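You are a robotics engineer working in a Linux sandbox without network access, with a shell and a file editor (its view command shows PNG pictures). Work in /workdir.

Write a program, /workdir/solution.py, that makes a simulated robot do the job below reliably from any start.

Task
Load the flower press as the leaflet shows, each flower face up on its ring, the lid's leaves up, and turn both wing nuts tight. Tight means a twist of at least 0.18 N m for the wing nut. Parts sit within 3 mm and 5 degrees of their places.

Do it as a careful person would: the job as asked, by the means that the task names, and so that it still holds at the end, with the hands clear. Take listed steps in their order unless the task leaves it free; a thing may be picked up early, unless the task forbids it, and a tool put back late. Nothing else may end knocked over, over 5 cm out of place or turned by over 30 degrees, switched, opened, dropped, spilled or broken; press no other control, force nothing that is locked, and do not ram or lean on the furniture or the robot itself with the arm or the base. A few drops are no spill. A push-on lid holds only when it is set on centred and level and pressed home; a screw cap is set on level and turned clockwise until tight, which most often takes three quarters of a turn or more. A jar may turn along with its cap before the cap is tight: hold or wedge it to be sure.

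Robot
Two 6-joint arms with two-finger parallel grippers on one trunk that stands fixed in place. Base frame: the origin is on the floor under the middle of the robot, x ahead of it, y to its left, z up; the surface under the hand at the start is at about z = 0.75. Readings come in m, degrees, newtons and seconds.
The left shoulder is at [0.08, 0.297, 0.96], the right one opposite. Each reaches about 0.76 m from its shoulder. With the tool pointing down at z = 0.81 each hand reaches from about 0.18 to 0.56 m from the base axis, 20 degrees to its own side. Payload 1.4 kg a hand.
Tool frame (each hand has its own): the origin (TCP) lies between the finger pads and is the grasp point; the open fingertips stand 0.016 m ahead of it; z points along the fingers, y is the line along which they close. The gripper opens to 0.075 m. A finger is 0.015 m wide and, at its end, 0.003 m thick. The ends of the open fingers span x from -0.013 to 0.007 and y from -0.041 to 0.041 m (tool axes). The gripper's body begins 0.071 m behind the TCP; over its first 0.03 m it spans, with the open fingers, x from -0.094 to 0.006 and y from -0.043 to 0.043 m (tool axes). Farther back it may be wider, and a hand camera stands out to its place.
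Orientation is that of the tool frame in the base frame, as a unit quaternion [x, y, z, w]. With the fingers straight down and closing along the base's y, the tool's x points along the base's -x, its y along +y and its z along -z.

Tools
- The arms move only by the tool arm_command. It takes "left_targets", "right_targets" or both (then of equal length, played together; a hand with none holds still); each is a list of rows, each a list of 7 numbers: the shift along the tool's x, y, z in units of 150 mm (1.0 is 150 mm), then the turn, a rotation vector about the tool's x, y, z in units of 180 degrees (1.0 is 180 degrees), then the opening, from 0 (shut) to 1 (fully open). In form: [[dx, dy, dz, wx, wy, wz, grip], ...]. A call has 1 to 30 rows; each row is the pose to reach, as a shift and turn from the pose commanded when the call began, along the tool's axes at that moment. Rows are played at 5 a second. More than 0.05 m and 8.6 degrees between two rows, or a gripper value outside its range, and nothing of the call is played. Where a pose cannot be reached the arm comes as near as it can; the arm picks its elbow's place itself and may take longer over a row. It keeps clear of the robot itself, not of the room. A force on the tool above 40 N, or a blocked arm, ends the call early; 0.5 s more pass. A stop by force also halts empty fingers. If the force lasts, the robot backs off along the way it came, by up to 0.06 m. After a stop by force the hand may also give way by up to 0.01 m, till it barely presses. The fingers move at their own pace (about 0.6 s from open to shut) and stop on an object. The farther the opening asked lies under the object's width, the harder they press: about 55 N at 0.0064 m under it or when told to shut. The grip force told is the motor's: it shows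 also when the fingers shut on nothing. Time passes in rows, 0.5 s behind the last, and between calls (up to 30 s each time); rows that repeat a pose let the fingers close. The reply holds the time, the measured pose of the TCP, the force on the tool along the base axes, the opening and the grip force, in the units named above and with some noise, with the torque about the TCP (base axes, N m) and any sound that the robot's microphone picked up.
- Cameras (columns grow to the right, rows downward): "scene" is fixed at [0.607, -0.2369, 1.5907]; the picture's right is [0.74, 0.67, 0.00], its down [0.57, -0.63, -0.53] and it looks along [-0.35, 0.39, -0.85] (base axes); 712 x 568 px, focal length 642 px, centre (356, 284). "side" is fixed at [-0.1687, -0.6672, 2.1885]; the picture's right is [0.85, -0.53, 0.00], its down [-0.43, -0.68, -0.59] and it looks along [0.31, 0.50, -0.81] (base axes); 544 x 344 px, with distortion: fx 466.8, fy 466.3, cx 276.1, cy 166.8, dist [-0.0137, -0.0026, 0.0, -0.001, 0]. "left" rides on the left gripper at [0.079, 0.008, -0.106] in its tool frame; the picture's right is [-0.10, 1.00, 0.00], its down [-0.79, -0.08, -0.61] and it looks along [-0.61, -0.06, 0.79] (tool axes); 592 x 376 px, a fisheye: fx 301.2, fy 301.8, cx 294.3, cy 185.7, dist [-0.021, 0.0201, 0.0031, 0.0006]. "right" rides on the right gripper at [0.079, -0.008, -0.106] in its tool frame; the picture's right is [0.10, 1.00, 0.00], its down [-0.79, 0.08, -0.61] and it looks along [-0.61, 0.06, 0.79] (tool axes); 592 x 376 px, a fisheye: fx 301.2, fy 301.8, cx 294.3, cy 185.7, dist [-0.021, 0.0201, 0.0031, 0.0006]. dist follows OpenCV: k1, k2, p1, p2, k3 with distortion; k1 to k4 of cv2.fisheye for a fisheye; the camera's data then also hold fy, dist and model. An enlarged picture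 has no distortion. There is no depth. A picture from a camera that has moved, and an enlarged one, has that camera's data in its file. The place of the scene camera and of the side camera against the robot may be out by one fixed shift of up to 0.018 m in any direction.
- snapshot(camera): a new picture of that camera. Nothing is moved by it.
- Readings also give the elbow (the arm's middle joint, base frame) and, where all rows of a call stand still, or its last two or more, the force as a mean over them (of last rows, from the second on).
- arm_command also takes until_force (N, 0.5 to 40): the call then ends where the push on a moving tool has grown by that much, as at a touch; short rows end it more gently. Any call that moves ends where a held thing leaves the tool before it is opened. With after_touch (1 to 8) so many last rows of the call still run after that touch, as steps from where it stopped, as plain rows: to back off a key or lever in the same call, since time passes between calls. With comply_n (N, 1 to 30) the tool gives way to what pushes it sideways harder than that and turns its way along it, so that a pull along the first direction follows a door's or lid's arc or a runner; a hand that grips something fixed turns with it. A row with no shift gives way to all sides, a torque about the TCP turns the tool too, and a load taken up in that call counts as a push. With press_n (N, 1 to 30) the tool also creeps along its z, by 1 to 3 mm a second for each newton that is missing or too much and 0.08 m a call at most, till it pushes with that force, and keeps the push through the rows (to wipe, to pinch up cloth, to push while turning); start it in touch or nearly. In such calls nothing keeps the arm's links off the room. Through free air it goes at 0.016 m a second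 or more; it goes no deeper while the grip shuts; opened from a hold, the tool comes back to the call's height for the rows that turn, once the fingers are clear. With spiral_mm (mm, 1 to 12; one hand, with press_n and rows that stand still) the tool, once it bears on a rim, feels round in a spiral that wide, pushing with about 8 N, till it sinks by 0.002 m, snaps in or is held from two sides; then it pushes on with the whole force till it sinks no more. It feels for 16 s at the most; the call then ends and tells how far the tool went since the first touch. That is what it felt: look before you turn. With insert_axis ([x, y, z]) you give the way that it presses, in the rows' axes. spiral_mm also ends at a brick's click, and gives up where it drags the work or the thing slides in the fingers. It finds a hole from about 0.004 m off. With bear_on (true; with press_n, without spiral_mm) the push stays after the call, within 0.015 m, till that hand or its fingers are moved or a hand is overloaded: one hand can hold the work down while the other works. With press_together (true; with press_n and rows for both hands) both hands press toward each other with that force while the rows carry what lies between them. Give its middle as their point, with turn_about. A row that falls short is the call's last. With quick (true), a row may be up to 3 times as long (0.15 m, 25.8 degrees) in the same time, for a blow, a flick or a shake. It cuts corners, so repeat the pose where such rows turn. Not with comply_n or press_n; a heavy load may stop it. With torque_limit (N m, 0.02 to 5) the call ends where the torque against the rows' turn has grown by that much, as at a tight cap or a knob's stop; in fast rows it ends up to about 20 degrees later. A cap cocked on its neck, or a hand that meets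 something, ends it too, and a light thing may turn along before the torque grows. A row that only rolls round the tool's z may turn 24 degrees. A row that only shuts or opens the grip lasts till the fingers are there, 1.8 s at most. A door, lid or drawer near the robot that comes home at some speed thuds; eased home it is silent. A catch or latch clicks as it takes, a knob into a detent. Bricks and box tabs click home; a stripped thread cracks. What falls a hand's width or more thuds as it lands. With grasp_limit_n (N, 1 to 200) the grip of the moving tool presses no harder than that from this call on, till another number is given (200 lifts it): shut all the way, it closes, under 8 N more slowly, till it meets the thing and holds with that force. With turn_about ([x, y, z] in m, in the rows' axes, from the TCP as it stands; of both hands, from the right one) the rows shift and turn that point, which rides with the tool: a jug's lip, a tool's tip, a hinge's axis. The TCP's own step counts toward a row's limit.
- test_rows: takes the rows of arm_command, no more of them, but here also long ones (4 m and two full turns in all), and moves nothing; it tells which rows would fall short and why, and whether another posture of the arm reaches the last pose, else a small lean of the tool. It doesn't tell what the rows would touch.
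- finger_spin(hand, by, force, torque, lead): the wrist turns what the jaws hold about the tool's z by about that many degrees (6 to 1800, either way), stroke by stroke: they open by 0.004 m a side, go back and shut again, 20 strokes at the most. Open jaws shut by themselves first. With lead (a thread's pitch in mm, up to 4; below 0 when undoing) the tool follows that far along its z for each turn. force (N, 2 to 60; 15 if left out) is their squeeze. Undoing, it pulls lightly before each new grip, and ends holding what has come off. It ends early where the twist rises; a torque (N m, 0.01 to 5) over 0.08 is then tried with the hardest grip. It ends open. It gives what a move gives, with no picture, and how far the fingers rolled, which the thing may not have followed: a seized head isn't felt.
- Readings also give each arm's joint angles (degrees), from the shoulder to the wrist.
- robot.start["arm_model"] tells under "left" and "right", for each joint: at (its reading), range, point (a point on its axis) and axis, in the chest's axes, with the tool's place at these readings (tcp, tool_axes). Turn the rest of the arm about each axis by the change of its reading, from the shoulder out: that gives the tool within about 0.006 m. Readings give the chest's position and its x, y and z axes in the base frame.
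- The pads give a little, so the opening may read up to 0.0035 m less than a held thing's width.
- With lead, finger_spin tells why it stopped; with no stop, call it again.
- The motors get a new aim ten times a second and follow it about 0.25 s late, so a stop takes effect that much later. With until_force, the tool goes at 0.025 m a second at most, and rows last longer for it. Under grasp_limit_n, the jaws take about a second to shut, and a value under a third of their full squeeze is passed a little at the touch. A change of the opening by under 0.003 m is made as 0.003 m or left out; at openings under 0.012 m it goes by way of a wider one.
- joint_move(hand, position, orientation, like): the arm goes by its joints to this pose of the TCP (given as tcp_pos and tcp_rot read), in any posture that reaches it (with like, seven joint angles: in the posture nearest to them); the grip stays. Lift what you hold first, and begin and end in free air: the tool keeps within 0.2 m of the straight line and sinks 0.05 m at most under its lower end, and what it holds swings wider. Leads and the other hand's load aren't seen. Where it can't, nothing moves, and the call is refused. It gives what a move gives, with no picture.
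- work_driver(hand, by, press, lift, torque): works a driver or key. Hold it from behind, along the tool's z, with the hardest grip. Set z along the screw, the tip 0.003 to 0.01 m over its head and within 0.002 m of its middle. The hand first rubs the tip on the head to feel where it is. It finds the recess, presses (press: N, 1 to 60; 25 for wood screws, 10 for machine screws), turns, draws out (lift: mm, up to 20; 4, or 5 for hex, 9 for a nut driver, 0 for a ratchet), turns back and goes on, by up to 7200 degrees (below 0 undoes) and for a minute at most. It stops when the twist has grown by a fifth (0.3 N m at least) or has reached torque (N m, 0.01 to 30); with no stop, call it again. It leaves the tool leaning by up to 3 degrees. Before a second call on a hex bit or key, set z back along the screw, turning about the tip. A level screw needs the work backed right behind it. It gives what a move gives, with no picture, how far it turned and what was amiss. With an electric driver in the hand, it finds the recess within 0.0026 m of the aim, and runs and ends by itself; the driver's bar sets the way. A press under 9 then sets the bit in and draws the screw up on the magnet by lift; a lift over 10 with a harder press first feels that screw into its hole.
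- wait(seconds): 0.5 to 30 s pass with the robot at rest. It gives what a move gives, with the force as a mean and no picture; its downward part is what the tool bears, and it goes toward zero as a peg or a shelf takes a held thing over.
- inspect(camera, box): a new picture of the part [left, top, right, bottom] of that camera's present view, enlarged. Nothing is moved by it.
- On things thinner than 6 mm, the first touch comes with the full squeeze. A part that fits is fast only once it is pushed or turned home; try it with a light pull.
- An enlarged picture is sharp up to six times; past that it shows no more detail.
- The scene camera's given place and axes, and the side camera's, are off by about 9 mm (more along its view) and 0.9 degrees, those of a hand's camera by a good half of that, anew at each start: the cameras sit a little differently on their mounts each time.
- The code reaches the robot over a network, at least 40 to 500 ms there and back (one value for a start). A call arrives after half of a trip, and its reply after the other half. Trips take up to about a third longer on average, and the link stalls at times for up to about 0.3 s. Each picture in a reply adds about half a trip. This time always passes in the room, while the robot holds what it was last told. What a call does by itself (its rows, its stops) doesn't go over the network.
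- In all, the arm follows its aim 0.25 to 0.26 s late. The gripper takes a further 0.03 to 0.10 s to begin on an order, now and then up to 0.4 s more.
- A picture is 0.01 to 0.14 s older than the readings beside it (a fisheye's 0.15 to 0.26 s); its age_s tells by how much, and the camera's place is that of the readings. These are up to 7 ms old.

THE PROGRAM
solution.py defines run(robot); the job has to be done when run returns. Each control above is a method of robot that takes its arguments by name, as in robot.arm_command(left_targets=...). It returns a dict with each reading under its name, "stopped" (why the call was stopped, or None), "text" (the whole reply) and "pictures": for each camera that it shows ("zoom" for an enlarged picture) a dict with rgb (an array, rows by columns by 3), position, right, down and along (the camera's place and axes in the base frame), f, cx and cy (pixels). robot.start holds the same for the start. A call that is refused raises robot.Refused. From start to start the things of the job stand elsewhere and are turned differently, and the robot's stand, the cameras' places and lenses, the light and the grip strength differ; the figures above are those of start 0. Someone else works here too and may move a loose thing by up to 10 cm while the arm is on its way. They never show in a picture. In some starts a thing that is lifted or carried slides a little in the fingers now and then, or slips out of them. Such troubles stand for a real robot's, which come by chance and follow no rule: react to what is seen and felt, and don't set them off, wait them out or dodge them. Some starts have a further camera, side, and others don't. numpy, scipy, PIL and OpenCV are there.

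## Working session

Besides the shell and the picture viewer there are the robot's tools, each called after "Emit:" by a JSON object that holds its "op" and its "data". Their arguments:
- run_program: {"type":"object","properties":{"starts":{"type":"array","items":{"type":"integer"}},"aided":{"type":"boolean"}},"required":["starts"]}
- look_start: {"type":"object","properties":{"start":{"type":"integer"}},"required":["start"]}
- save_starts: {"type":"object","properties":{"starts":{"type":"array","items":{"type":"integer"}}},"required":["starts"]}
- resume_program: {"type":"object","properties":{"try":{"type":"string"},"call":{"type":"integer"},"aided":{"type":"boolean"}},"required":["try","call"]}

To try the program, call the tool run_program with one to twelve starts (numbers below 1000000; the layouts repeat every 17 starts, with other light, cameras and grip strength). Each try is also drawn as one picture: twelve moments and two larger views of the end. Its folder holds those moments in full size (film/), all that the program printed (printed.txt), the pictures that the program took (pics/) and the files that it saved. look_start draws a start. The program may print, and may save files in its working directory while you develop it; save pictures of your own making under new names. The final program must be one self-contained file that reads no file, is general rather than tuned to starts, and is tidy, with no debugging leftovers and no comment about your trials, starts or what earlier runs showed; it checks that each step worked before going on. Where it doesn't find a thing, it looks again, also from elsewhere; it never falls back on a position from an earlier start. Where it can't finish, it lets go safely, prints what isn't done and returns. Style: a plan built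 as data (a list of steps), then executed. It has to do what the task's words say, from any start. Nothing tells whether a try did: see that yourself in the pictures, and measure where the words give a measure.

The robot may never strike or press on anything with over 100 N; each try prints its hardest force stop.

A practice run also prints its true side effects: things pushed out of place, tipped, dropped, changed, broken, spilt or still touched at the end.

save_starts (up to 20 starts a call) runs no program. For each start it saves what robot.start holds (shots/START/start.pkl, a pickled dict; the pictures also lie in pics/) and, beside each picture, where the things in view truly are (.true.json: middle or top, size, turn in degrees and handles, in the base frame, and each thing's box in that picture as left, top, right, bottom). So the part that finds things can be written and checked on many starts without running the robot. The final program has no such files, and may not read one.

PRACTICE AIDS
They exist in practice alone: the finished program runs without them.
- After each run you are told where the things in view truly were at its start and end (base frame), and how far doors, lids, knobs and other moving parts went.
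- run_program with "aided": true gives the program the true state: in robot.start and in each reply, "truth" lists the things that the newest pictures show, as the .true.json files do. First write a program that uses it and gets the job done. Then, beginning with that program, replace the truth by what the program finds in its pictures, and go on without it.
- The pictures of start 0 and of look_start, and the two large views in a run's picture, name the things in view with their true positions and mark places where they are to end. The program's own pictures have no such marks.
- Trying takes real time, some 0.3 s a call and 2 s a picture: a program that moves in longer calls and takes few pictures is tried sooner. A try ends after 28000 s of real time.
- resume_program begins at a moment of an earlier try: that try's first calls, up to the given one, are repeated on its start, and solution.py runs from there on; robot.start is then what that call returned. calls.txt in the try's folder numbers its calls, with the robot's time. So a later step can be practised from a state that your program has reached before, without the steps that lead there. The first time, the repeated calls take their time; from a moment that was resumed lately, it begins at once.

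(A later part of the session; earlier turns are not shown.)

```bash
cd /workdir && cat src/g_sight.py src/h_hands.py
```

```text
    def relative(self, arm, thing, x):
        """The thing's pose in the camera, for values x of the arm's and the thing's slots."""
        return inv(arm.true_pose(x[..., :-6]) @ arm.mount) @ nudged(thing.origin, x[..., -6:])

    def doubt(self, arm, thing):
        """The covariance of the thing's pose against this arm's camera, in the thing's frame."""
        slot = np.r_[arm.slot, thing.slot]
        believed = self.relative(arm, thing, self.belief.x[slot])
        return self.belief.covariance(
            slot, lambda x: untwist(inv(believed) @ self.relative(arm, thing, x)))

    def fit(self, arm, picture, thing, guess=None, offsets=NEARBY):
        """Fits a thing where it is believed to be, or from a guess of its pose in the camera."""
        guess = inv(arm.camera) @ thing.pose if guess is None else guess
        spread = 2 * self.doubt(arm, thing) + spread_of(*[1 * MM] * 3, 0.3, 0.3, 1)
        return max((Fit(picture, thing.edges, guess @ shift(*offset), spread, REACHES)
                    for offset in offsets), key=lambda fit: fit.match + fit.marked)

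    def absorb(self, arm, thing, fit, gate=40):
        noise = np.linalg.inv(fit.information / 1.5 ** 2 + spread_of(*[1] * 3, *[1e-3] * 3))
        noise += spread_of(*[0.2 * MM] * 3, *[0.1] * 3)
        return self.belief.update(
            np.r_[arm.slot, thing.slot],
            lambda x: untwist(inv(fit.pose) @ self.relative(arm, thing, x)), noise, gate)

    def board_guess(self, arm, picture):
        """Lays the board's outline round its blue, however far off the arm may still be."""
        blue = picture.board_mask()
        if not blue.any():
            return None
        outline = np.zeros(blue.shape, np.uint8)
        cv2.polylines(outline, [cv2.convexHull(cv2.findNonZero(np.uint8(blue)))], True, 1, 3)
        usable = ndimage.binary_erosion(picture.hidden == 0, iterations=6)
        pixels = np.argwhere((outline > 0) & blue & usable)[:, ::-1]
        if len(pixels) < 200:
            return None
        rays = picture.ray(pixels[::len(pixels) // 150])
        slot = np.r_[arm.slot, self.board.slot]
        mean = self.belief.x[slot]
        root = np.linalg.cholesky(self.belief.P[np.ix_(slot, slot)] + 1e-12 * np.eye(len(slot)))

        def misses(u, scale):
            camera = inv(self.relative(arm, self.board, mean + root @ u))
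            outside = (abs(on_level(camera, rays, 0)[:, :2]) - self.board.size[:2] / 2).max(1)
            return np.r_[np.sign(outside) * np.sqrt(np.log1p((outside / scale) ** 2)), u]

        u = np.zeros(len(slot))
        for scale in (0.03, 0.01, 0.004):
            u = least_squares(misses, u, max_nfev=20, args=[scale]).x
        return self.relative(arm, self.board, mean + root @ u)

    def oriented(self, arm):
        """Whether this arm knows where the board is."""
        return np.diag(self.doubt(arm, self.board))[:3].max() < 0.006 ** 2

    def see_board(self, arm, picture):
        guess = None if self.oriented(arm) else self.board_guess(arm, picture)
        if guess is not None or self.oriented(arm):
            fit = self.fit(arm, picture, self.board, guess)
            if fit.match > 0.5 and fit.seen > 0.15:
                self.absorb(arm, self.board, fit)

    def level(self, height):
        return self.board.pose @ shift(z=height - BOARD_TOP)

    def floor_under(self, points, without=None, rim=0.0):
        """The height of what a loose thing at each point would lie on, were that wider by a rim."""
        local = apply(inv(self.board.pose), points)[..., :2]
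        floor = np.full(local.shape[:-1], TABLE)
        for top, size in ((0 * UP, self.board.size), Board.STAND, Board.REST):
            floor[(abs(local - top[:2]) < size[:2] / 2 + rim).all(-1)] = BOARD_TOP + top[2]
        for plate in self.plates:
            if plate.known and plate is not without:
                inside = abs(apply(inv(plate.pose), points)) < plate.size / 2 + rim
                top = np.maximum(floor, plate.pose[2, 3] + plate.rise)
                floor = np.where(inside[..., :2].all(-1), top, floor)
        return floor

    def plate_guesses(self, arm, picture, plate):
        """Level poses at which a patch of the plate's colour has the plate's size and shape."""
        cell, level = 3 * MM, self.level(BOARD_TOP + 0.018 + plate.rise)
        places, colours, covered = picture.flattened(inv(arm.camera) @ level, 0.25, 0.45, cell)
        like = np.exp(-0.5 * norm((colours - plate.colour) / [0.35, 0.11, 0.11]) ** 2) * covered
        offsets = cell * vec(*np.mgrid[-36:37, -36:37], 0)
        found = []
        for yaw in range(-90, 90, 5):
            outside = (abs(offsets @ rz(yaw)) - plate.size / 2)[..., :2].max(-1)
            inside, border = outside < -cell, (outside > cell) & (outside < 4 * cell)
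            score = cv2.filter2D(like, -1, inside / inside.sum() - border / border.sum(),
                                 borderType=cv2.BORDER_CONSTANT)
            peaks = (score > 0.2) & (score == ndimage.maximum_filter(score, 15))
            found += [(value, place, yaw) for value, place in zip(score[peaks], places[peaks])]
        guesses = []
        for _, place, yaw in sorted(found, key=lambda item: -item[0]):
            T = level @ pose(rz(yaw), place)
            if all(norm(gap(T, other)[:3]) > 0.03 for other in guesses):
                T[2, 3] = self.floor_under(T[:3, 3]) + plate.height
                if plate.last_seen is not None and T[:3, 0] @ plate.last_seen[:3, 0] < 0:
                    T = T @ pose(rz(180))
                guesses.append(T)
        return guesses[:3]

    def see_plate(self, arm, picture, plate):
        """Confirms a plate where it is believed to be, and learns from it."""
        fit = self.fit(arm, picture, plate)
        return fit.good and self.absorb(arm, plate, fit)

    def spot_plate(self, arm, picture, plate):
        """Looks for a plate anywhere in the picture."""
        for guess in self.plate_guesses(arm, picture, plate):
            if all(norm(gap(guess, other.pose)[:2]) > 0.02
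                   for other in self.plates if other.known and other is not plate):
                plate.put(guess, FLAT)
                fit = self.fit(arm, picture, plate, offsets=[*NEARBY, (-0.012, 0), (0.012, 0)])
                if fit.good and self.absorb(arm, plate, fit):
                    return True
        plate.origin = None
        return False

    def spot_flower(self, arm, picture, flower):
        """Looks for a flower anywhere in the picture."""
        to_camera = inv(arm.camera)
        level = self.level(PEG_TOP)
        place = picture.rosette(to_camera @ level, flower.colour, 0.23, 0.39, 2 * MM)
        flower.origin = None
        if place is not None:
            point = apply(level, place)
            floor = self.floor_under(point)
            on_peg = floor == STAND_TOP and norm(place[:2] - Board.PEGS[:, :2]).min() < 0.012
            height = (PEG_TOP if on_peg else floor) + flower.height
            flower.put(pose(level[:3, :3] @ rz(90),
                            on_level(arm.camera, apply(to_camera, point), height)), FLAT)
            if not self.see_flower(arm, picture, flower):
                flower.origin = None
        return flower.known

    def see_flower(self, arm, picture, flower):
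        """Confirms a flower within 0.012 m of where it is believed to be."""
        face = inv(arm.camera) @ flower.pose @ shift(z=-PETALS)
        place = picture.rosette(face, flower.colour, 0.034, 0.034, 0.4 * MM)
        if place is None or norm(place) > 0.012:
            return False
        seen = unit(apply(face, place))

        def miss(x):
            return unit(apply(self.relative(arm, flower, x), -PETALS * UP))[..., :2] - seen[:2]

        flower.put(flower.pose, FLAT)
        return self.belief.update(np.r_[arm.slot, flower.slot], miss, spread_of(0.002, 0.002))

    def nut_leads(self, arm, picture):
        """Places in a wide picture where sharp edges run all ways and nothing known lies."""
        to_camera, level = inv(arm.camera), self.level(BOARD_TOP + 0.002)
        for thing in self.things:
            for middle, size in thing.blocks()[thing is self.board:] if thing.known else []:
                corners = middle + (size + 0.006) * grid(*[(-0.5, 0.5)] * 3).T
                picture.hide(apply(to_camera @ thing.pose, corners), rim=2)
        places, colours, covered = picture.flattened(to_camera @ level, 0.225, 0.42, MM)
        covered = ndimage.binary_erosion(covered & (places[..., 0] < 0.205), iterations=3)
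        xx, xy, yy = slopes(colours)
        weight = covered * np.clip(np.sqrt(xx + yy) / 0.05 - 0.4, 0, 1) / (xx + yy + 1e-9)
        xx, xy, yy = (cv2.GaussianBlur(np.float32(weight * part), (0, 0), 9) for part in (xx, xy, yy))
        score = xx + yy - np.hypot(xx - yy, 2 * xy)
        peaks = (score > 0.3) & (score == ndimage.maximum_filter(score, 41))
        return list(zip(score[peaks], apply(level, places[peaks])))

    def match_nut(self, picture, nut, groups, reach):
        """The best fit from groups of guesses in the camera, and its score."""
        fits = []
        for guesses, count in groups:
            scores, poses = picture.search(nut.edges, guesses, 0.6 * MM, reach)
            fits += [Fit(picture, nut.edges, guess, spread_of(*[0.003] * 3, *[8] * 3), NUT_REACHES, 0)
                     for guess in poses[np.argsort(-scores)[:count]]]
        scores = [picture.search(nut.edges, fit.pose[None], 0.3 * MM, 0.4 * MM)[0][0]
                  if fit.seen > 0.4 else 0 for fit in fits]
        return fits[np.argmax(scores)], max(scores)

    def spot_nut(self, arm, nut, point):
        """Looks closely for a nut in any attitude near the point. Returns the score of the best."""
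        picture, floor = arm.picture(point, 0.04), self.floor_under(point)
        yaws, tilts, rolls = grid(range(0, 360, 10), (90, 120, 140, 160), range(-30, 31, 15))
        attitudes = ((rz(np.arange(0, 360, 6)) @ rx(Nut.LYING), 2), (rz(np.arange(0, 180, 6)), 3),
                     (rz(yaws) @ ry(rolls) @ rx(tilts), 6))
        groups = [(inv(arm.camera) @ nut.resting(R, point, floor), count) for R, count in attitudes]
        fit, score = self.match_nut(picture, nut, groups, 0.018)
        if GLIMPSED < score < NUT_SCORE + 0.1:
            again = self.match_nut(picture, nut, [(nut.variants(fit.pose, 24), 6)], 0.006)
            fit, score = max((fit, score), again, key=lambda found: found[1])
        T = arm.camera @ fit.pose
        middle = apply(T, Nut.MIDDLE)
        if any(norm(middle - other.middle) < 0.012 for other in self.nuts if other.known):
            return 0
        if score > NUT_SCORE:
            standing = lean_of(T) < STANDING
            R = (upright(T) if standing else T)[:3, :3]
            sight = np.arange(-0.015, 0.015, 0.2 * MM)[:, None] * unit(middle - arm.camera[:3, 3])
            poses = pose(R, middle + sight - R @ Nut.MIDDLE)
            rims = apply(poses, nut.rims[:, :3])
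            afloat = (rims[..., 2] > self.floor_under(rims, rim=-2.5 * MM)).all(1)
            if afloat[0] and not afloat.all():
                nut.put(poses[afloat.argmin()], SEATED if standing else LEANING)
            else:
                nut.put(T, ANY_WAY)
            self.absorb(arm, nut, fit, np.inf)
        return score

    def see_nut(self, arm, picture, nut):
        """Confirms a nut where it is believed to be, and learns from it."""
        guesses = inv(arm.camera) @ pose(rz(np.array([-6, 0, 6])) @ nut.pose[:3, :3], nut.pose[:3, 3])
        fit, score = self.match_nut(picture, nut, [(guesses, 3)], 0.012)
        nut.loosen(PUSHED)
        return score > CONFIRMED and self.absorb(arm, nut, fit, 80)

    def follow_leads(self, nut, count):
        """Looks closely at the likeliest leads until the nut is found."""
        for _ in range(count):
            settled = self.blanks + [other.middle for other in self.nuts if other.known]
            self.leads = [(score, point) for score, point in self.leads
                          if all(norm((point - place)[:2]) > 0.02 for place in settled)]
            if nut.known or not self.leads:
                return
            point = max(self.leads, key=lambda lead: lead[0])[1]
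            arm = self.nearer(point)
            self.blanks.append(point)
            for along in (-UP, unit(vec(0.4, -0.3 * arm.sign, -1))):
                with contextlib.suppress(Setback):
                    self.view(arm, point, 0.19, along=along)
                    if not GLIMPSED < self.spot_nut(arm, nut, point) <= NUT_SCORE:
                        break

    def scan(self, arm):
        """Takes a wide picture, and learns from all that lies open in it."""
        picture = arm.picture()
        if arm.mount is arm.told_mount:
            arm.find_mount(picture)
        self.see_board(arm, picture)
        if self.oriented(arm):
            for plate in self.plates:
                if plate.known:
                    fit = self.fit(arm, picture, plate)
                    if not (fit.good and self.absorb(arm, plate, fit)) and fit.seen > 0.6:
                        plate.lose()
                if not plate.known and not plate.loaded:
                    self.spot_plate(arm, picture, plate)
            for flower in self.flowers:
                if not flower.known and not flower.loaded:
                    self.spot_flower(arm, picture, flower)
            self.leads += self.nut_leads(arm, picture)

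    def survey(self, arm):
        """Finds the board from its end on this arm's side, then looks along it."""
        for across, along, heading in ((0, 0.28, -75), (0, 0.36, -75), (0, 0.22, -40),
                                       (-0.05, 0.3, 0), (0, 0.42, -90)):
            self.view(arm, apply(self.board.pose, (across, along * arm.sign, 0)), 0.34,
                      heading * arm.sign)
            self.scan(arm)
            if self.oriented(arm):
                break
        else:
            raise Setback(f"the {arm.side} hand does not find the board")
        for along, heading in ((0.22, 15), (0.03, -70)):
            self.view(arm, apply(self.board.pose, (0, along * arm.sign, 0)), 0.3, heading * arm.sign)
            self.scan(arm)

    def locate(self, thing):
        """Searches for a thing whose place is not known, beginning where it was last seen."""
        if thing.known:
            return
        places = apply(self.board.pose, grid((-0.11, 0.11), (-0.26, -0.09, 0.09, 0.26), [0]).T)
        if thing.last_seen is not None:
            last = vec(*apply(thing.last_seen, thing.blocks()[0][0])[:2], BOARD_TOP)
            places = np.vstack([last, places[np.argsort(norm(places - last))]])
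            self.leads, self.blanks = [(1, last)], []
        for heading in (-50, 30):
            for place in places:
                if isinstance(thing, Nut):
                    self.follow_leads(thing, 3)
                if thing.known:
                    return
                arm = self.nearer(place)
                with contextlib.suppress(Setback):
                    self.view(arm, place, 0.25, heading * arm.sign)
                    self.scan(arm)
        if not thing.known:
            raise Setback(f"the {thing.name} is nowhere to be seen")

    def confirm(self, arm, *things):
        """Checks the things, and the hand's load, in one picture taken from where the hand is."""
        picture = arm.picture(things[0].middle, things[0].size[0] * 0.6 + 0.02)
        if arm.held and not isinstance(arm.held, Nut):
            self.see_load(arm, picture)
        arm.hide_load(picture)
        for thing in things:
            see = {Flower: self.see_flower, Nut: self.see_nut}.get(type(thing), self.see_plate)
            if not see(arm, picture, thing):
                thing.lose()
                raise Setback(f"the {thing.name} is not where it was")

    def see_load(self, arm, picture=None, turned=12):
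        """Finds how the load sits in the fingers."""
        thing, guess = arm.held, inv(arm.mount) @ arm.hold
        if picture is None:
            picture = arm.picture(apply(arm.pose, arm.hold[:3, 3]), thing.size[0] * 0.6 + 0.012)
        if isinstance(thing, Flower):
            place = picture.rosette(guess @ shift(z=-PETALS), thing.colour, 0.034, 0.034, 0.4 * MM)
            found = None if place is None else guess @ pose(p=place)
        elif isinstance(thing, Nut):
            fit, score = self.match_nut(picture, thing, [(thing.variants(guess, turned), 4)], 0.008)
            found = fit.pose if score > CONFIRMED else None
        else:
            fit = Fit(picture, thing.edges, guess, spread_of(0.004, 0.002, 0.003, 3, 4, 1),
                      (24, 18, *REACHES))
            found = fit.pose if fit.good else None
        if found is None:
            raise Setback(f"the {thing.name} does not sit well in the fingers")
        arm.hold = arm.mount @ found

    def take(self, arm, thing, target, force, width, touch=False):
        """Picks a thing up with the tool at the target, which follows where the thing is seen."""
        self.park(self.other(arm))
        arm.opening, before = min(FULL_OPENING, width + 0.014), thing.pose
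        self.travel(arm, shift(z=HOVER) @ target)
        self.confirm(arm, thing)
        moved = gap(before, thing.pose) * [1, 1, 0, 0, 0, 1]
        target = nudged(pose(p=before[:3, 3]), moved) @ pose(p=-before[:3, 3]) @ target
        arm.settle(shift(z=0.008) @ target, 1.5 * MM, 3 * MM)
        if touch:
            arm.slide(shift(z=-0.003) @ target, 0.003)
        else:
            arm.settle(target, 2 * MM, MM)
        opening = arm.opening
        if gap(target, arm.pose)[2] < 0.004:
            arm.grip(0, force)
        if not thing.fits(arm.width):
            arm.grip(opening)
            arm.slide(shift(z=HOVER) @ arm.pose)
            thing.lose()
            raise Setback(f"the fingers have missed the {thing.name}")
        arm.held, arm.hold, arm.held_width = thing, inv(arm.pose) @ thing.pose, arm.width
        arm.hold[1, 3] -= apply(arm.hold, thing.blocks()[0][0])[1]
        thing.lose()
        arm.slide(shift(z=0.015) @ arm.pose)

    def release(self, arm, spread=FLAT, gap_a_side=0.006):
        """Opens the fingers round the load, and lifts them clear of it."""
        thing, arm.held = arm.held, None
        thing.put(arm.pose @ arm.hold, spread)
        arm.grip(min(FULL_OPENING, arm.width + 2 * gap_a_side))
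        arm.slide(shift(z=HOVER + 0.01) @ arm.pose)

    def space(self, thing, poses):
        """How far the thing at each pose would be from the other things and the board's edge."""
        points = apply(poses, thing.points())
        room = (self.board.size / 2 - abs(apply(inv(self.board.pose), points)))[..., :2].min(-1) + 0.02
        for other in self.things:
            for middle, size in other.blocks()[other is self.board:] if other.known else []:
                if other is not thing and not other.loaded:
                    outside = abs(apply(inv(other.pose), points) - middle) - size / 2
                    room = np.minimum(room, outside[..., :2].max(-1))
        return room.min(-1)

    def places(self, spacing):
        return apply(self.board.pose, grid(np.arange(-0.15, 0.151, spacing),
                                           np.arange(-0.22, 0.151, spacing), [0]).T)

    def set_down(self, arm):
        """Lays the load on a free part of the board, as near as may be."""
        thing, now = arm.held, arm.pose @ arm.hold
        places = self.places(0.015)
        lying = not isinstance(thing, Nut)
        poses = np.concatenate([
            pose(rz(yaw + yaw_of(now)) if lying else rz(yaw) @ now[:3, :3], places)
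            for yaw in (0, -45, 45, 90, -90)])
        tools = poses @ inv(arm.hold)
        lowest = np.minimum(apply(poses[0], thing.points())[:, 2].min() - thing.FEET,
                            apply(tools[0], hand_points(arm.width))[:, 2].min())
        poses = shift(z=BOARD_TOP - lowest) @ poses
        tools, room = poses @ inv(arm.hold), self.space(thing, poses)
        cost = norm(gap(now, poses) * [5, 5, 0, 0, 0, 0.005]) + 100 * np.maximum(0, 0.035 - room)
        best, _ = self.choose(arm, [tools, shift(z=HOVER) @ tools], cost, opening=arm.width + 0.012)
        if best is not None:
            self.travel(arm, shift(z=0.012) @ tools[best])
            arm.slide(tools[best], 0.004)
        self.release(arm)
        thing.lose()


def fingertips(width):
    return grid((-0.006, 0.006), (-width / 2, width / 2), [FINGERTIP]).T


def sunk(tools, width, height, touch):
    """The tool poses moved until both fingertips reach this height, or one if they touch there."""
    tips = apply(tools, fingertips(width))[..., 2]
    tips = np.minimum(tips[:, :2], tips[:, 2:])
    return shift(z=height - (tips.min(1) if touch else tips.max(1))) @ tools
```

```bash
cd /workdir && cat src/i_steps.py src/j_nuts.py
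```

```text
# ------------------------------------------------------------------------------ loading the press

def plate_grips(room, plate):
    """Tool poses that take a plate across its width, their costs, and whether they touch down."""
    headings, tilts, rolls, offsets = grid((0, 180), range(-20, 41, 10), (-8, -4, 0, 4, 8),
                                           (-0.03, -0.015, 0, 0.015))
    tools = plate.pose @ hand(vec(offsets * np.cos(np.radians(headings)), 0, 0), headings, tilts, rolls)
    cost = (tilts / 30) ** 2 + abs(rolls) / 4 + ((offsets + 0.008) / 0.025) ** 2
    height = plate.pose[2, 3] - min(plate.size[2] + 0.5 * MM, 0.01)
    floor = room.floor_under(plate.middle, plate)
    if floor < REST_TOP - MM and height < floor + MM:
        return sunk(tools, plate.size[1], floor, True), cost + abs(rolls), True
    return sunk(tools, plate.size[1], height, False), cost, False


def look_round(room):
    for arm in room.arms:
        room.survey(arm)
    for thing in room.things:
        room.locate(thing)
    room.right.nut, room.left.nut = sorted(room.nuts, key=lambda nut: nut.middle[1])


def site_cost(poses):
    return (((poses[..., 0, 3] - 0.34) / 0.05) ** 2 + (poses[..., 1, 3] / 0.04) ** 2
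            + (wrap(yaw_of(poses) - 90, 180) / 15) ** 2)


def site_press(room):
    """Sets the press crosswise before the robot, where each hand reaches over one stud."""
    base = room.base
    room.locate(base)
    places = room.places(0.01) + UP * base.height
    sites = np.concatenate([pose(rz(yaw), places) for yaw in (-100, -90, -80)])
    sites = np.concatenate([[base.pose], sites[site_cost(sites) < 8]])
    cost = site_cost(sites) + (np.maximum(0, 0.04 - room.space(base, sites)) / 0.012) ** 2
    if cost[0] < cost.min() + 1.5:
        return
    tools, cost, site = *plate_grips(room, base)[:2], sites[cost.argmin()]
    options = []
    for arm, there in itertools.product(room.arms, (site, site @ pose(rz(180)))):
        placed = there @ inv(base.pose) @ tools
        best, total = room.choose(arm, [tools, shift(z=HOVER) @ tools, placed, shift(z=HOVER) @ placed],
                                  cost, without=[base, *room.arms], opening=0.07)
        options.append((total, arm, best, there))
    _, arm, best, site = min(options, key=lambda option: option[0])
    if best is None:
        raise Setback("neither hand can take the base")
    room.take(arm, base, tools[best], FIRM, base.size[1])
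    room.travel(arm, shift(z=0.015) @ site @ inv(arm.hold))
    room.see_load(arm)
    arm.settle(shift(z=0.003) @ site @ inv(arm.hold), 2 * MM)
    arm.slide(shift(z=-0.001) @ site @ inv(arm.hold), 0.003)
    room.release(arm)
    base.put(pose(rz(yaw_of(base.pose)), vec(*base.pose[:2, 3], site[2, 3])), FLAT)
    room.confirm(arm, base)


def find_front(room):
    """Turns the base's frame so that its lettered side, the leaflet's front, lies toward -y."""
    base, arm = room.base, room.right
    room.locate(base)
    near = -1 if base.pose[0, 1] > 0 else 1
    side = pose(rx(90), base.size * [0, near / 2, -0.5])
    room.view(arm, apply(base.pose, side[:3, 3]), 0.19, yaw_of(base.pose) + 90 * -near,
              unit(vec(0.7, 0, -0.7)))
    picture = arm.picture(base.middle, 0.13)
    fit = room.fit(arm, picture, base)
    if fit.match < 0.5:
        base.lose()
        raise Setback("the base is not where it was")
    if picture.lettered(fit.pose @ side) == (near > 0):
        base.origin = base.origin @ pose(rz(180))


def thread_plate(room, plate):
    """Lowers a plate over both studs."""
    base = room.base
    room.locate(base)
    if plate.loaded:
        return
    room.locate(plate)
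    covered = [flower for flower in room.flowers if flower.loaded and base.cover is room.white]
    seat = base.rise + max([flower.height for flower in covered], default=0)
    tools, cost, touch = plate_grips(room, plate)

    def over(height, flip):
        return base.pose @ pose(rz(flip), UP * (height + plate.size[2]))

    options = []
    for arm, flip in itertools.product(room.arms, (0, 180)):
        placed = over(seat, flip) @ inv(plate.pose) @ tools
        best, total = room.choose(
            arm, [tools, shift(z=HOVER) @ tools, placed, shift(z=0.045) @ placed], cost,
            without=[base, plate, room.board, *room.flowers, *room.arms], opening=0.068)
        options.append((total + abs(gap(plate.pose, over(0, flip))[5]) / 400, arm, best, flip))
    _, arm, best, flip = min(options, key=lambda option: option[0])
    if best is None:
        plate.lose()
        raise Setback(f"neither hand can take the {plate.name}")
    room.take(arm, plate, tools[best], MODERATE, plate.size[1], touch)
    room.see_load(arm)
    for _ in range(4):
        beside = shift(np.array([-0.07, 0.07])) @ over(STUD_HEIGHT + 0.012, flip) @ inv(arm.hold)
        ease = np.minimum(arm.slack(beside) / 10, room.clearance(arm, beside) / 0.008)
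        room.travel(arm, beside[np.argmax(np.minimum(ease, 1))])
        room.confirm(arm, base)
        arm.settle(over(STUD_HEIGHT + 0.01, flip) @ inv(arm.hold), 3 * MM, 4 * MM)
        arm.settle(over(STUD_HEIGHT + 0.003, flip) @ inv(arm.hold), 0.7 * MM)
        pressed = over(STUD_HEIGHT - 0.009, flip) @ inv(arm.hold)
        arm.slide(pressed, 0.003)
        if gap(pressed, arm.pose)[2] > 0.004:
            arm.stir(pressed, 2.5 * MM)
        base.loosen(PUSHED)
        room.see_load(arm)
        holes = apply(inv(base.pose) @ arm.pose @ arm.hold, vec([-STUD, STUD], 0, -plate.size[2]))
        if holes[:, 2].max() < STUD_HEIGHT - 0.0033:
            break
        arm.slide(shift(z=0.022) @ arm.pose)
    else:
        raise Setback(f"the {plate.name} does not go over the studs")
    arm.slide(shift(z=seat + MM - holes[:, 2].mean()) @ arm.pose, 0.006)
    room.release(arm)
    base.add_plate(plate, seat)
    for flower in covered:
        flower.origin = None
    room.confirm(arm, base)


def ring_of(room, flower):
    """Where along the base the flower's ring lies."""
    return RING * (room.flowers.index(flower) - 1)


def off_ring(room, flower):
    return norm(apply(inv(room.base.pose), flower.middle)[:2] - [ring_of(room, flower), 0])


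def lay_flower(room, flower):
    """Lays a flower in the middle of its ring on the white pad."""
    base, ring, flower.loaded = room.base, ring_of(room, flower), False
    room.locate(base)
    room.locate(flower)
    attitude = rz(0 if flower.pose[:3, 0] @ base.pose[:3, 0] > 0 else 180)

    def seat(height=0.0):
        return base.pose @ pose(attitude, (ring, 0, base.rise + flower.height + height))

    for _ in range(4):
        if off_ring(room, flower) < 1.7 * MM:
            flower.loaded = True
            return
        underside = flower.pose[2, 3] - flower.height
        touch = underside - room.floor_under(flower.middle) < 0.004
        headings, tilts = grid(range(-180, 180, 15), range(-20, 41, 10))
        tools = sunk(hand(flower.middle, headings, tilts), flower.size[1],
                     underside - 0.5 * MM * (not touch), touch)
        placed = seat(0.002) @ inv(flower.pose) @ tools
        options = []
        for arm in room.arms:
            best, total = room.choose(
                arm, [tools, shift(z=HOVER) @ tools, placed, shift(z=HOVER) @ placed],
                (tilts / 30) ** 2, -0.002, without=[flower, *room.arms], opening=0.044)
            options.append((total, arm, best))
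        _, arm, best = min(options, key=lambda option: option[0])
        if best is None:
            flower.lose()
            raise Setback(f"neither hand can take the {flower.name}")
        room.take(arm, flower, tools[best], GENTLE, flower.size[1], touch)
        room.travel(arm, seat(HOVER) @ inv(arm.hold))
        room.confirm(arm, base)
        arm.settle(seat(0.0025) @ inv(arm.hold), 0.7 * MM, 1.3 * MM)
        room.release(arm, gap_a_side=0.004)
        flower.put(seat(), FLAT)
        base.filled.add(ring)
        room.confirm(arm, base, flower)
    raise Setback(f"the {flower.name} does not stay in the middle of its ring")


def check_flowers(room):
    """Looks at all the flowers once more before they are covered, and lays strayed ones again."""
    for flower in room.flowers:
        lay_flower(room, flower)
    room.view(room.right, room.base.middle, 0.2, yaw_of(room.base.pose) % 180 - 90)
    room.confirm(room.right, room.base, *room.flowers)
    if max(off_ring(room, flower) for flower in room.flowers) > 2.2 * MM:
        raise Setback("a flower has strayed from its ring")


# ------------------------------------------------------------------------- standing the nuts up
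# A pinch is the two points of a nut that the pads meet, and how far askew it may be taken.

BY_TIPS = MM * np.array([[-17, 0, 14], [17, 0, 14]]), 9.0
BY_FACES = MM * np.array([[0, 0, 0], [0, 0, 9.2]]), 28.0
BY_SIDES = MM * np.array([[0, -6.5, 4.6], [0, 6.5, 4.6]]), 18.0
FINGER_END = MM * vec([6, 0, -6, -12.5, -19, -26], 0, [15.5, 15.5, 15.5, 7.5, 0, -8])
TILTS, STANDING_LEAN = np.linspace(-33, 53, 18), 36


def pad_depth(points):
    """How far points in the tool frame lie within the outline of the pads."""
    x, z = points[..., 0], points[..., 2]
    return np.minimum(np.minimum(5.6 * MM - x, FINGERTIP - z), 0.771 * x - 0.637 * z + 14.3 * MM)


def pinches(room, nut, pinch):
    """Tool poses that pinch a nut so: poses, the nut's width in each, costs, and floor contact."""
    contacts, tolerance = apply(nut.pose, pinch[0]), pinch[1]
    headings, tilts, rolls, offsets = grid(range(0, 360, 5), (-31, -25, -15, 0, 15, 30, 38, 45, 51),
                                           range(-15, 16, 5), MM * np.arange(-6, 7, 2))
    tools = hand(contacts.mean(0), headings, tilts, rolls)
    askew = np.degrees(np.arccos(abs(tools[:, :3, 1] @ unit(contacts[1] - contacts[0])) - 1e-9))
    near = askew < 1.5 * tolerance
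    tools, askew, rolls = tools[near], askew[near], rolls[near]
    across = apply(inv(tools) @ nut.pose, nut.rims[:, :3])[..., 1]
    widths = np.ptp(across, axis=1)
    tools = (shift(z=-0.006) @ pose(p=offsets[near, None] * unit(tools[:, :3, 0] * [1, 1, 0]))
             @ tools @ shift(y=across.min(1) + widths / 2, z=-FINGERTIP))
    lift = np.zeros(len(tools))
    for spread in (widths + 0.02, widths + 0.008, norm(contacts[1] - contacts[0])):
        for side in (-0.5, 0.5):
            ends = apply(tools @ shift(y=side * spread), FINGER_END)
            lift = np.maximum(lift, (room.floor_under(ends, rim=2 * MM) - ends[..., 2]).max(1))
    tools = shift(z=lift) @ tools
    depth = pad_depth(apply(inv(tools), contacts)).min(1)
    cost = (askew / tolerance) ** 2 + (rolls / 12) ** 2 + np.maximum(0, 1 - depth / (4 * MM)) ** 2 * 6
    held = depth > 0.5 * MM
    return tools[held], widths[held], cost[held], lift[held] > 0


def off_rest(nuts, standing):
    """By how many degrees nuts at these poses are off standing, or off lying on their side."""
    rests = rx([0] if standing else [Nut.LYING, -Nut.LYING])[:, 2]
    return np.degrees(np.arccos(np.clip(nuts[..., 2, :3] @ rests.T, -1, 1))).min(-1)


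def standing_lean(holds):
    """How near to upright the hand can bring nuts that it holds like this, just over the board."""
    return off_rest(hand(np.zeros(3), 0, TILTS)[:, None] @ holds, True).min(0)


def from_above(nuts):
    """The tool poses that hold upright nuts by their wing tips."""
    return nuts @ hand(UP * (0.007 + FINGERTIP), 90)


def pick_nut(room, nut, user):
    """Picks a nut up, if possible so that it can then be stood on its foot."""
    tools, widths, cost, touch = map(np.concatenate, zip(*[
        pinches(room, nut, pinch) for pinch in (BY_TIPS, BY_FACES, BY_SIDES)]))
    lean = standing_lean(inv(tools) @ nut.pose)
    cost = cost + np.where(lean < STANDING_LEAN, lean / 30, 8)
    for failed in nut.tried:
        cost += 6 * np.exp(-(norm(gap(failed, tools)[:, 3:]) / 25) ** 2)
    options = []
    for arm in room.arms:
        best, total = room.choose(arm, [tools, shift(z=HOVER) @ tools], cost + (arm is not user),
                                  -0.003, tries=1500, without=[nut, *room.arms], opening=0.048)
        options.append((total, arm, best))
    _, arm, best = min(options, key=lambda option: option[0])
    if best is None:
        nut.lose()
        raise Setback(f"neither hand can take the {nut.name}")
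    nut.tried.append(tools[best])
    room.take(arm, nut, tools[best], MODERATE, widths[best], touch[best])
    room.see_load(arm, turned=24)
    nut.tried.clear()
    return arm


def settings(room, arm, standing):
    """Tool poses that set the held nut on a free part of the board, and their costs."""
    attitudes = hand(np.zeros(3), 0, *grid(TILTS, (-10, -5, 0, 5, 10)))
    off = off_rest(attitudes @ arm.hold, standing) + 20 * abs(attitudes[:, 2, 1])
    attitudes = attitudes @ pose(p=-apply(arm.hold, Nut.MIDDLE))
    points = np.vstack([apply(arm.hold, arm.held.rims[:, :3]), fingertips(arm.width)])
    attitudes = shift(z=-apply(attitudes, points)[..., 2].min(1)) @ attitudes
    places = room.places(0.02)
    space = room.space(arm.held, pose(p=places))
    place, heading, attitude = np.int32(
        grid(np.flatnonzero(space > 0.025), range(0, 360, 15), np.argsort(off)[:4]))
    tools = pose(rz(heading), places[place]) @ attitudes[attitude]
    cost = (off[attitude] / 4 + 8 * np.maximum(0, 1 - space[place] / 0.06) ** 2
            + norm(gap(arm.pose, tools) * [2, 2, 0, 0.003, 0.003, 0.003]))
    reached = arm.slack(tools) > 2
    return tools[reached], cost[reached]


def retakings(nuts, standing):
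    """The two likeliest tool poses for taking each nut again, once it has come to rest."""
    places = apply(nuts, Nut.MIDDLE) * [1, 1, 0] + UP * BOARD_TOP
    if standing:
        return [from_above(pose(rz(yaw_of(nuts) + flip), places)) for flip in (0, 180)]
    wings = np.degrees(np.arctan2(nuts[:, 1, 2], nuts[:, 0, 2]))
    return [hand(places + 0.016 * UP, wings + flip, tilt) for flip, tilt in ((0, -31), (180, 50))]


def put_nut(room, arm, user):
    """Stands the held nut where the user can take it, or else lays it down more handily."""
    nut, standing = arm.held, standing_lean(arm.hold[None])[0] < STANDING_LEAN + 4
    tools, cost = settings(room, arm, standing)
    again = np.concatenate(retakings(tools @ arm.hold, standing))
    cost = np.tile(cost, 2) + 10 * np.maximum(0, 1 - user.slack(again) / 12) ** 2
    few = np.argsort(cost)[:2500]
    tools, clear = tools[few % len(tools)], room.clearance(user, again[few], 0.05, room.arms)
    best, _ = room.choose(arm, [tools, shift(z=HOVER) @ tools],
                          cost[few] + 1000 * np.maximum(0, 0.002 - clear), -0.001, tries=1200,
                          without=room.arms, opening=0.046)
    if best is None:
        raise Setback(f"there is no place for the {nut.name}")
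    room.travel(arm, shift(z=0.014) @ tools[best])
    arm.settle(shift(z=0.006) @ tools[best], 3 * MM, 1.5 * MM)
    arm.slide(shift(z=-0.5 * MM) @ tools[best], 0.003)
    room.release(arm)
    nut.lose()


def stand_nut(room, user):
    """Brings an arm's nut to stand on its foot. Returns the pose in which that arm can take it."""
    nut = user.nut
    for _ in range(5):
        room.locate(nut)
        tools = from_above(upright(nut.pose) @ pose(rz([0, 180])))
        if lean_of(nut.pose) < STANDING:
            best, _ = room.choose(user, [tools, shift(z=HOVER) @ tools], np.zeros(2),
                                  without=[nut, *room.arms], opening=0.048)
            if best is not None:
                return tools[best]
        put_nut(room, pick_nut(room, nut, user), user)
    raise Setback(f"the {nut.name} does not come to stand")
```

```bash
cd /workdir && cat src/k_turn.py src/l_plan.py
```

```text
# ------------------------------------------------------------------------- turning the nuts tight

PITCH, TIGHT = 1 * MM, 0.3
NUT_OPENING, BOSS_OPENING, WING_PLAY = 0.05, 0.0105, 10
BOSS_GRIP = UP * (4 * MM + FINGERTIP)


def end_of(room, arm):
    """Which way along the base the end on this arm's side lies."""
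    return arm.sign * np.sign(room.base.pose[1, 0])


def on_stud(room, arm, height):
    return apply(room.base.pose, (STUD * end_of(room, arm), 0, height))


def steady_press(room, arm):
    """Grips the press by this arm's end, leaning away from the other stud."""
    base, end = room.base, end_of(room, arm)
    if arm.astride is base:
        return
    tilts, rolls, places = grid(range(20, 51, 5), (-5, 0, 5), (0.07, 0.078, 0.086))
    tools = base.pose @ hand(vec(end * places, 0, 0), 90 + 90 * end, tilts, rolls)
    tools = sunk(tools @ shift(z=-FINGERTIP), base.size[1], base.pose[2, 3] - 0.006, False)
    backed = tools @ shift(z=-0.05)
    cost = abs(tilts - 40) / 10 + abs(rolls) / 3 + abs(places - 0.078) / 0.01
    best, _ = room.choose(arm, [tools, backed], cost, without=[base, *room.arms], opening=0.07)
    if best is None:
        raise Setback(f"the {arm.side} hand cannot hold the press")
    target = inv(base.pose) @ tools[best]
    arm.opening = FULL_OPENING
    room.travel(arm, backed[best])
    room.confirm(arm, base)
    arm.astride = base
    arm.slide(base.pose @ target)
    arm.settle(base.pose @ target, 1.5 * MM)
    arm.grip(0, MODERATE)
    base.loosen(PUSHED)
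    if not base.fits(arm.width):
        raise Setback("the fingers have missed the press")


def swing(room, arm, point):
    """The first and the last heading of the widest clockwise turn of the tool at a point."""
    ahead = point - arm.shoulder[:3, 3]
    headings = np.degrees(np.arctan2(ahead[1], ahead[0])) + np.arange(150, -151, -5)
    tools = hand(point, headings)
    clear = room.clearance(arm, tools, NUT_OPENING, [room.base, *room.nuts], load=False) > 0
    free = clear & (arm.slack(tools) > 5)
    if free.sum() < 40:
        raise Setback(f"the {arm.side} hand has no room to turn over its stud")
    runs = ndimage.label(free)[0]
    return headings[runs == np.bincount(runs[free]).argmax()][[0, -1]]


def wind(arm, axis, tool, angle, pace):
    """Turns the tool clockwise down the thread. Returns whether it has met a tight twist."""
    angles = np.linspace(0, angle, 1 + int(np.ceil(angle / pace)))[1:]
    screw = pose(rz(-angles), axis - UP * PITCH * angles[:, None] / 360)
    stopped = arm.follow(screw @ pose(p=-axis) @ tool, torque_limit=TIGHT, quick=pace > 8)
    return "torque" in (stopped or "")


def start_nut(room, arm):
    """Sets this arm's nut on its stud, and turns it into the thread."""
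    base, nut = room.base, arm.nut
    room.take(arm, nut, stand_nut(room, arm), MODERATE, nut.size[0])
    room.see_load(arm)
    first, last = swing(room, arm, on_stud(room, arm, STUD_HEIGHT) + BOSS_GRIP) + [-5, 5]

    def over(height):
        yaw = first + yaw_of(pose(DOWN) @ arm.hold)
        return pose(rz(yaw), on_stud(room, arm, STUD_HEIGHT + height)) @ inv(arm.hold)

    room.travel(arm, over(0.022))
    steady_press(room, room.other(arm))
    for _ in range(4):
        room.confirm(arm, base)
        room.see_load(arm)
        arm.settle(over(0.003), 0.6 * MM)
        pressed = over(-0.006)
        arm.slide(pressed, 0.002)
        room.see_load(arm)
        foot = (arm.pose @ arm.hold)[:3, 3]
        if (foot - on_stud(room, arm, STUD_HEIGHT))[2] < -1.4 * MM:
            break
        arm.slide(over(0.022))
    else:
        raise Setback(f"the {nut.name} does not go onto its stud")
    arm.held, arm.astride, nut.loaded = None, nut, True
    wind(arm, foot, pressed, first - last, 7.5)
    nut.put(upright(arm.pose @ arm.hold), ON_STUD)
    arm.grip(NUT_OPENING)
    face_nut(room, arm)
    see_on_stud(room, arm)


def see_on_stud(room, arm):
    """Confirms a nut on its stud. Returns how far it is turned back from where it was believed."""
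    nut = arm.nut
    guesses = inv(arm.camera) @ nut.pose @ pose(rz(np.arange(0, 180, 8)))
    fit, score = room.match_nut(arm.picture(nut.middle, 0.04), nut, [(guesses, 3)], 0.009)
    turned = yaw_of(arm.camera @ fit.pose) - yaw_of(nut.pose)
    nut.origin = nut.origin @ pose(rz(turned))
    nut.loosen(ON_STUD * [2, 2, 0.1, 0.5, 0.5, 1])
    if score < CONFIRMED or not room.absorb(arm, nut, fit, 80):
        nut.lose()
        raise Setback(f"the {nut.name} is not seen on its stud")
    return wrap(turned, 180)


def face_nut(room, arm):
    """Swings the open hand back round its nut. Returns its aim, and the angle then left ahead."""
    point = arm.nut.pose[:3, 3] + BOSS_GRIP
    first, last = swing(room, arm, point)
    heading = first - (first - yaw_of(arm.nut.pose) + WING_PLAY) % 180
    tool = hand(point, heading)
    if norm(gap(arm.pose, tool)[3:]) > 12:
        arm.sweep(room.leg(arm, arm.pose, tool))
    return tool, heading - last


def reach_nut(room, arm):
    """Brings the open fingers round a nut on its stud, while the other hand steadies the press."""
    nut = arm.nut
    if arm.astride is nut:
        return
    room.locate(room.base)
    if site_cost(room.base.pose) > 12:
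        site_press(room)
    stud = on_stud(room, arm, STUD_HEIGHT - 0.005)
    if nut.loaded and nut.known:
        nut.put(shift(*stud[:2], nut.pose[2, 3]), ON_STUD)
    elif nut.loaded:
        nut.lose(pose(p=stud))
    room.locate(nut)
    nut.loaded = norm(nut.pose[:3, 3] - stud) < 0.01 and lean_of(nut.pose) < 10
    if not nut.loaded:
        return start_nut(room, arm)
    steady_press(room, room.other(arm))
    point = nut.pose[:3, 3] + BOSS_GRIP
    tool = hand(point, swing(room, arm, point)[0] - 50)
    room.travel(arm, shift(z=HOVER) @ tool)
    see_on_stud(room, arm)
    arm.astride, arm.opening = nut, NUT_OPENING
    arm.slide(pose(tool[:3, :3], nut.pose[:3, 3] + BOSS_GRIP))
    face_nut(room, arm)
    see_on_stud(room, arm)


def stroke(room, arm, pace):
    """Closes the fingers lightly on the nut's boss, so that they drive a wing, and turns.

    Returns how far the nut has gone, and whether it has resisted with a tight twist.
    """
    nut = arm.nut
    tool, angle = face_nut(room, arm)
    arm.settle(tool, 2 * MM, 1.5 * MM)
    arm.grip(BOSS_OPENING, FIRM)
    if arm.width > 0.02:
        raise Setback(f"the fingers do not close round the {nut.name}")
    before = arm.pose
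    resisted = wind(arm, nut.pose[:3, 3], tool, angle, pace)
    turned = (10 - gap(before, arm.pose)[5]) % 360 - 10
    nut.origin = shift(z=-PITCH * turned / 360) @ nut.origin @ pose(rz(-turned))
    arm.grip(NUT_OPENING)
    face_nut(room, arm)
    return turned - see_on_stud(room, arm), resisted


def screw_on(room, arm):
    """Puts this arm's nut on, and runs it down its stud until it is about to touch the lid."""
    reach_nut(room, arm)
    for _ in range(16):
        above = arm.nut.pose[:3, 3] - on_stud(room, arm, room.base.rise)
        if above[2] < 0.7 * PITCH or stroke(room, arm, 14)[1]:
            return
    raise Setback(f"the {arm.nut.name} does not run down its stud")


def tighten(room, arm):
    """Turns this arm's nut until it resists and goes no farther. Returns how far it has gone."""
    reach_nut(room, arm)
    total = 0
    for _ in range(16):
        turned, resisted = stroke(room, arm, 6.5)
        total += turned
        if resisted and turned < 20:
            return total
    raise Setback(f"the {arm.nut.name} does not come tight")


def tighten_both(room):
    """Tightens the nuts in turn, until one is found tight after the other has been tightened."""
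    for visit, arm in enumerate([room.right, room.left] * 4):
        if tighten(room, arm) < 20 and visit > 0:
            return
    raise Setback("the wing nuts do not stay tight")


# -------------------------------------------------------------------------------------- the job

TRIES = 5


def clear_hands(room):
    for arm in room.arms:
        arm.back_off()
    for arm in room.arms:
        room.park(arm)


def make_plan(room):
    """The steps of the job: what each is to achieve, its function, and that function's arguments."""
    return [
        ("find all the parts", look_round),
        ("set the press within reach of both hands", site_press),
        ("find the front of the press", find_front),
        ("put on the white pad, rings up", thread_plate, room.white),
        *[(f"lay the {flower.name} on its ring", lay_flower, flower) for flower in room.flowers],
        ("check all three flowers", check_flowers),
        ("put on the green pad", thread_plate, room.green),
        ("put on the lid, leaves up", thread_plate, room.lid),
        *[(f"stand the {arm.side} wing nut up", stand_nut, arm) for arm in room.arms],
        *[(f"screw on the {arm.side} wing nut", screw_on, arm) for arm in room.arms],
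        ("turn both wing nuts tight", tighten_both),
        ("take the hands clear", clear_hands),
    ]


def let_go(room):
    """Frees both hands: they draw back from the press, and lay down what they carry."""
    for arm in room.arms:
        with contextlib.suppress(Setback, room.robot.Refused):
            arm.back_off()
    for arm in room.arms:
        with contextlib.suppress(Setback, room.robot.Refused):
            arm.slide(room.raised(arm, arm.pose, min(arm.pose[2, 3] + HOVER, 0.87)))
        for _ in range(2):
            with contextlib.suppress(Setback, room.robot.Refused):
                if arm.held:
                    room.set_down(arm)


def carry_out(room, aim, step, *arguments):
    """Tries a step until it comes off, and tells whether it has."""
    for _ in range(TRIES):
        try:
            step(room, *arguments)
            print(f"Done: {aim}.")
            return True
        except (Setback, room.robot.Refused) as trouble:
            print(f"Trouble ({aim}): {trouble}.")
            let_go(room)
    return False


def run(robot):
    room = Room(robot)
    plan = make_plan(room)
    while plan and carry_out(room, *plan[0]):
        del plan[0]
    if plan:
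        with contextlib.suppress(Setback, robot.Refused):
            clear_hands(room)
        print("Not done: " + "; ".join(aim for aim, *_ in plan) + ".")
```

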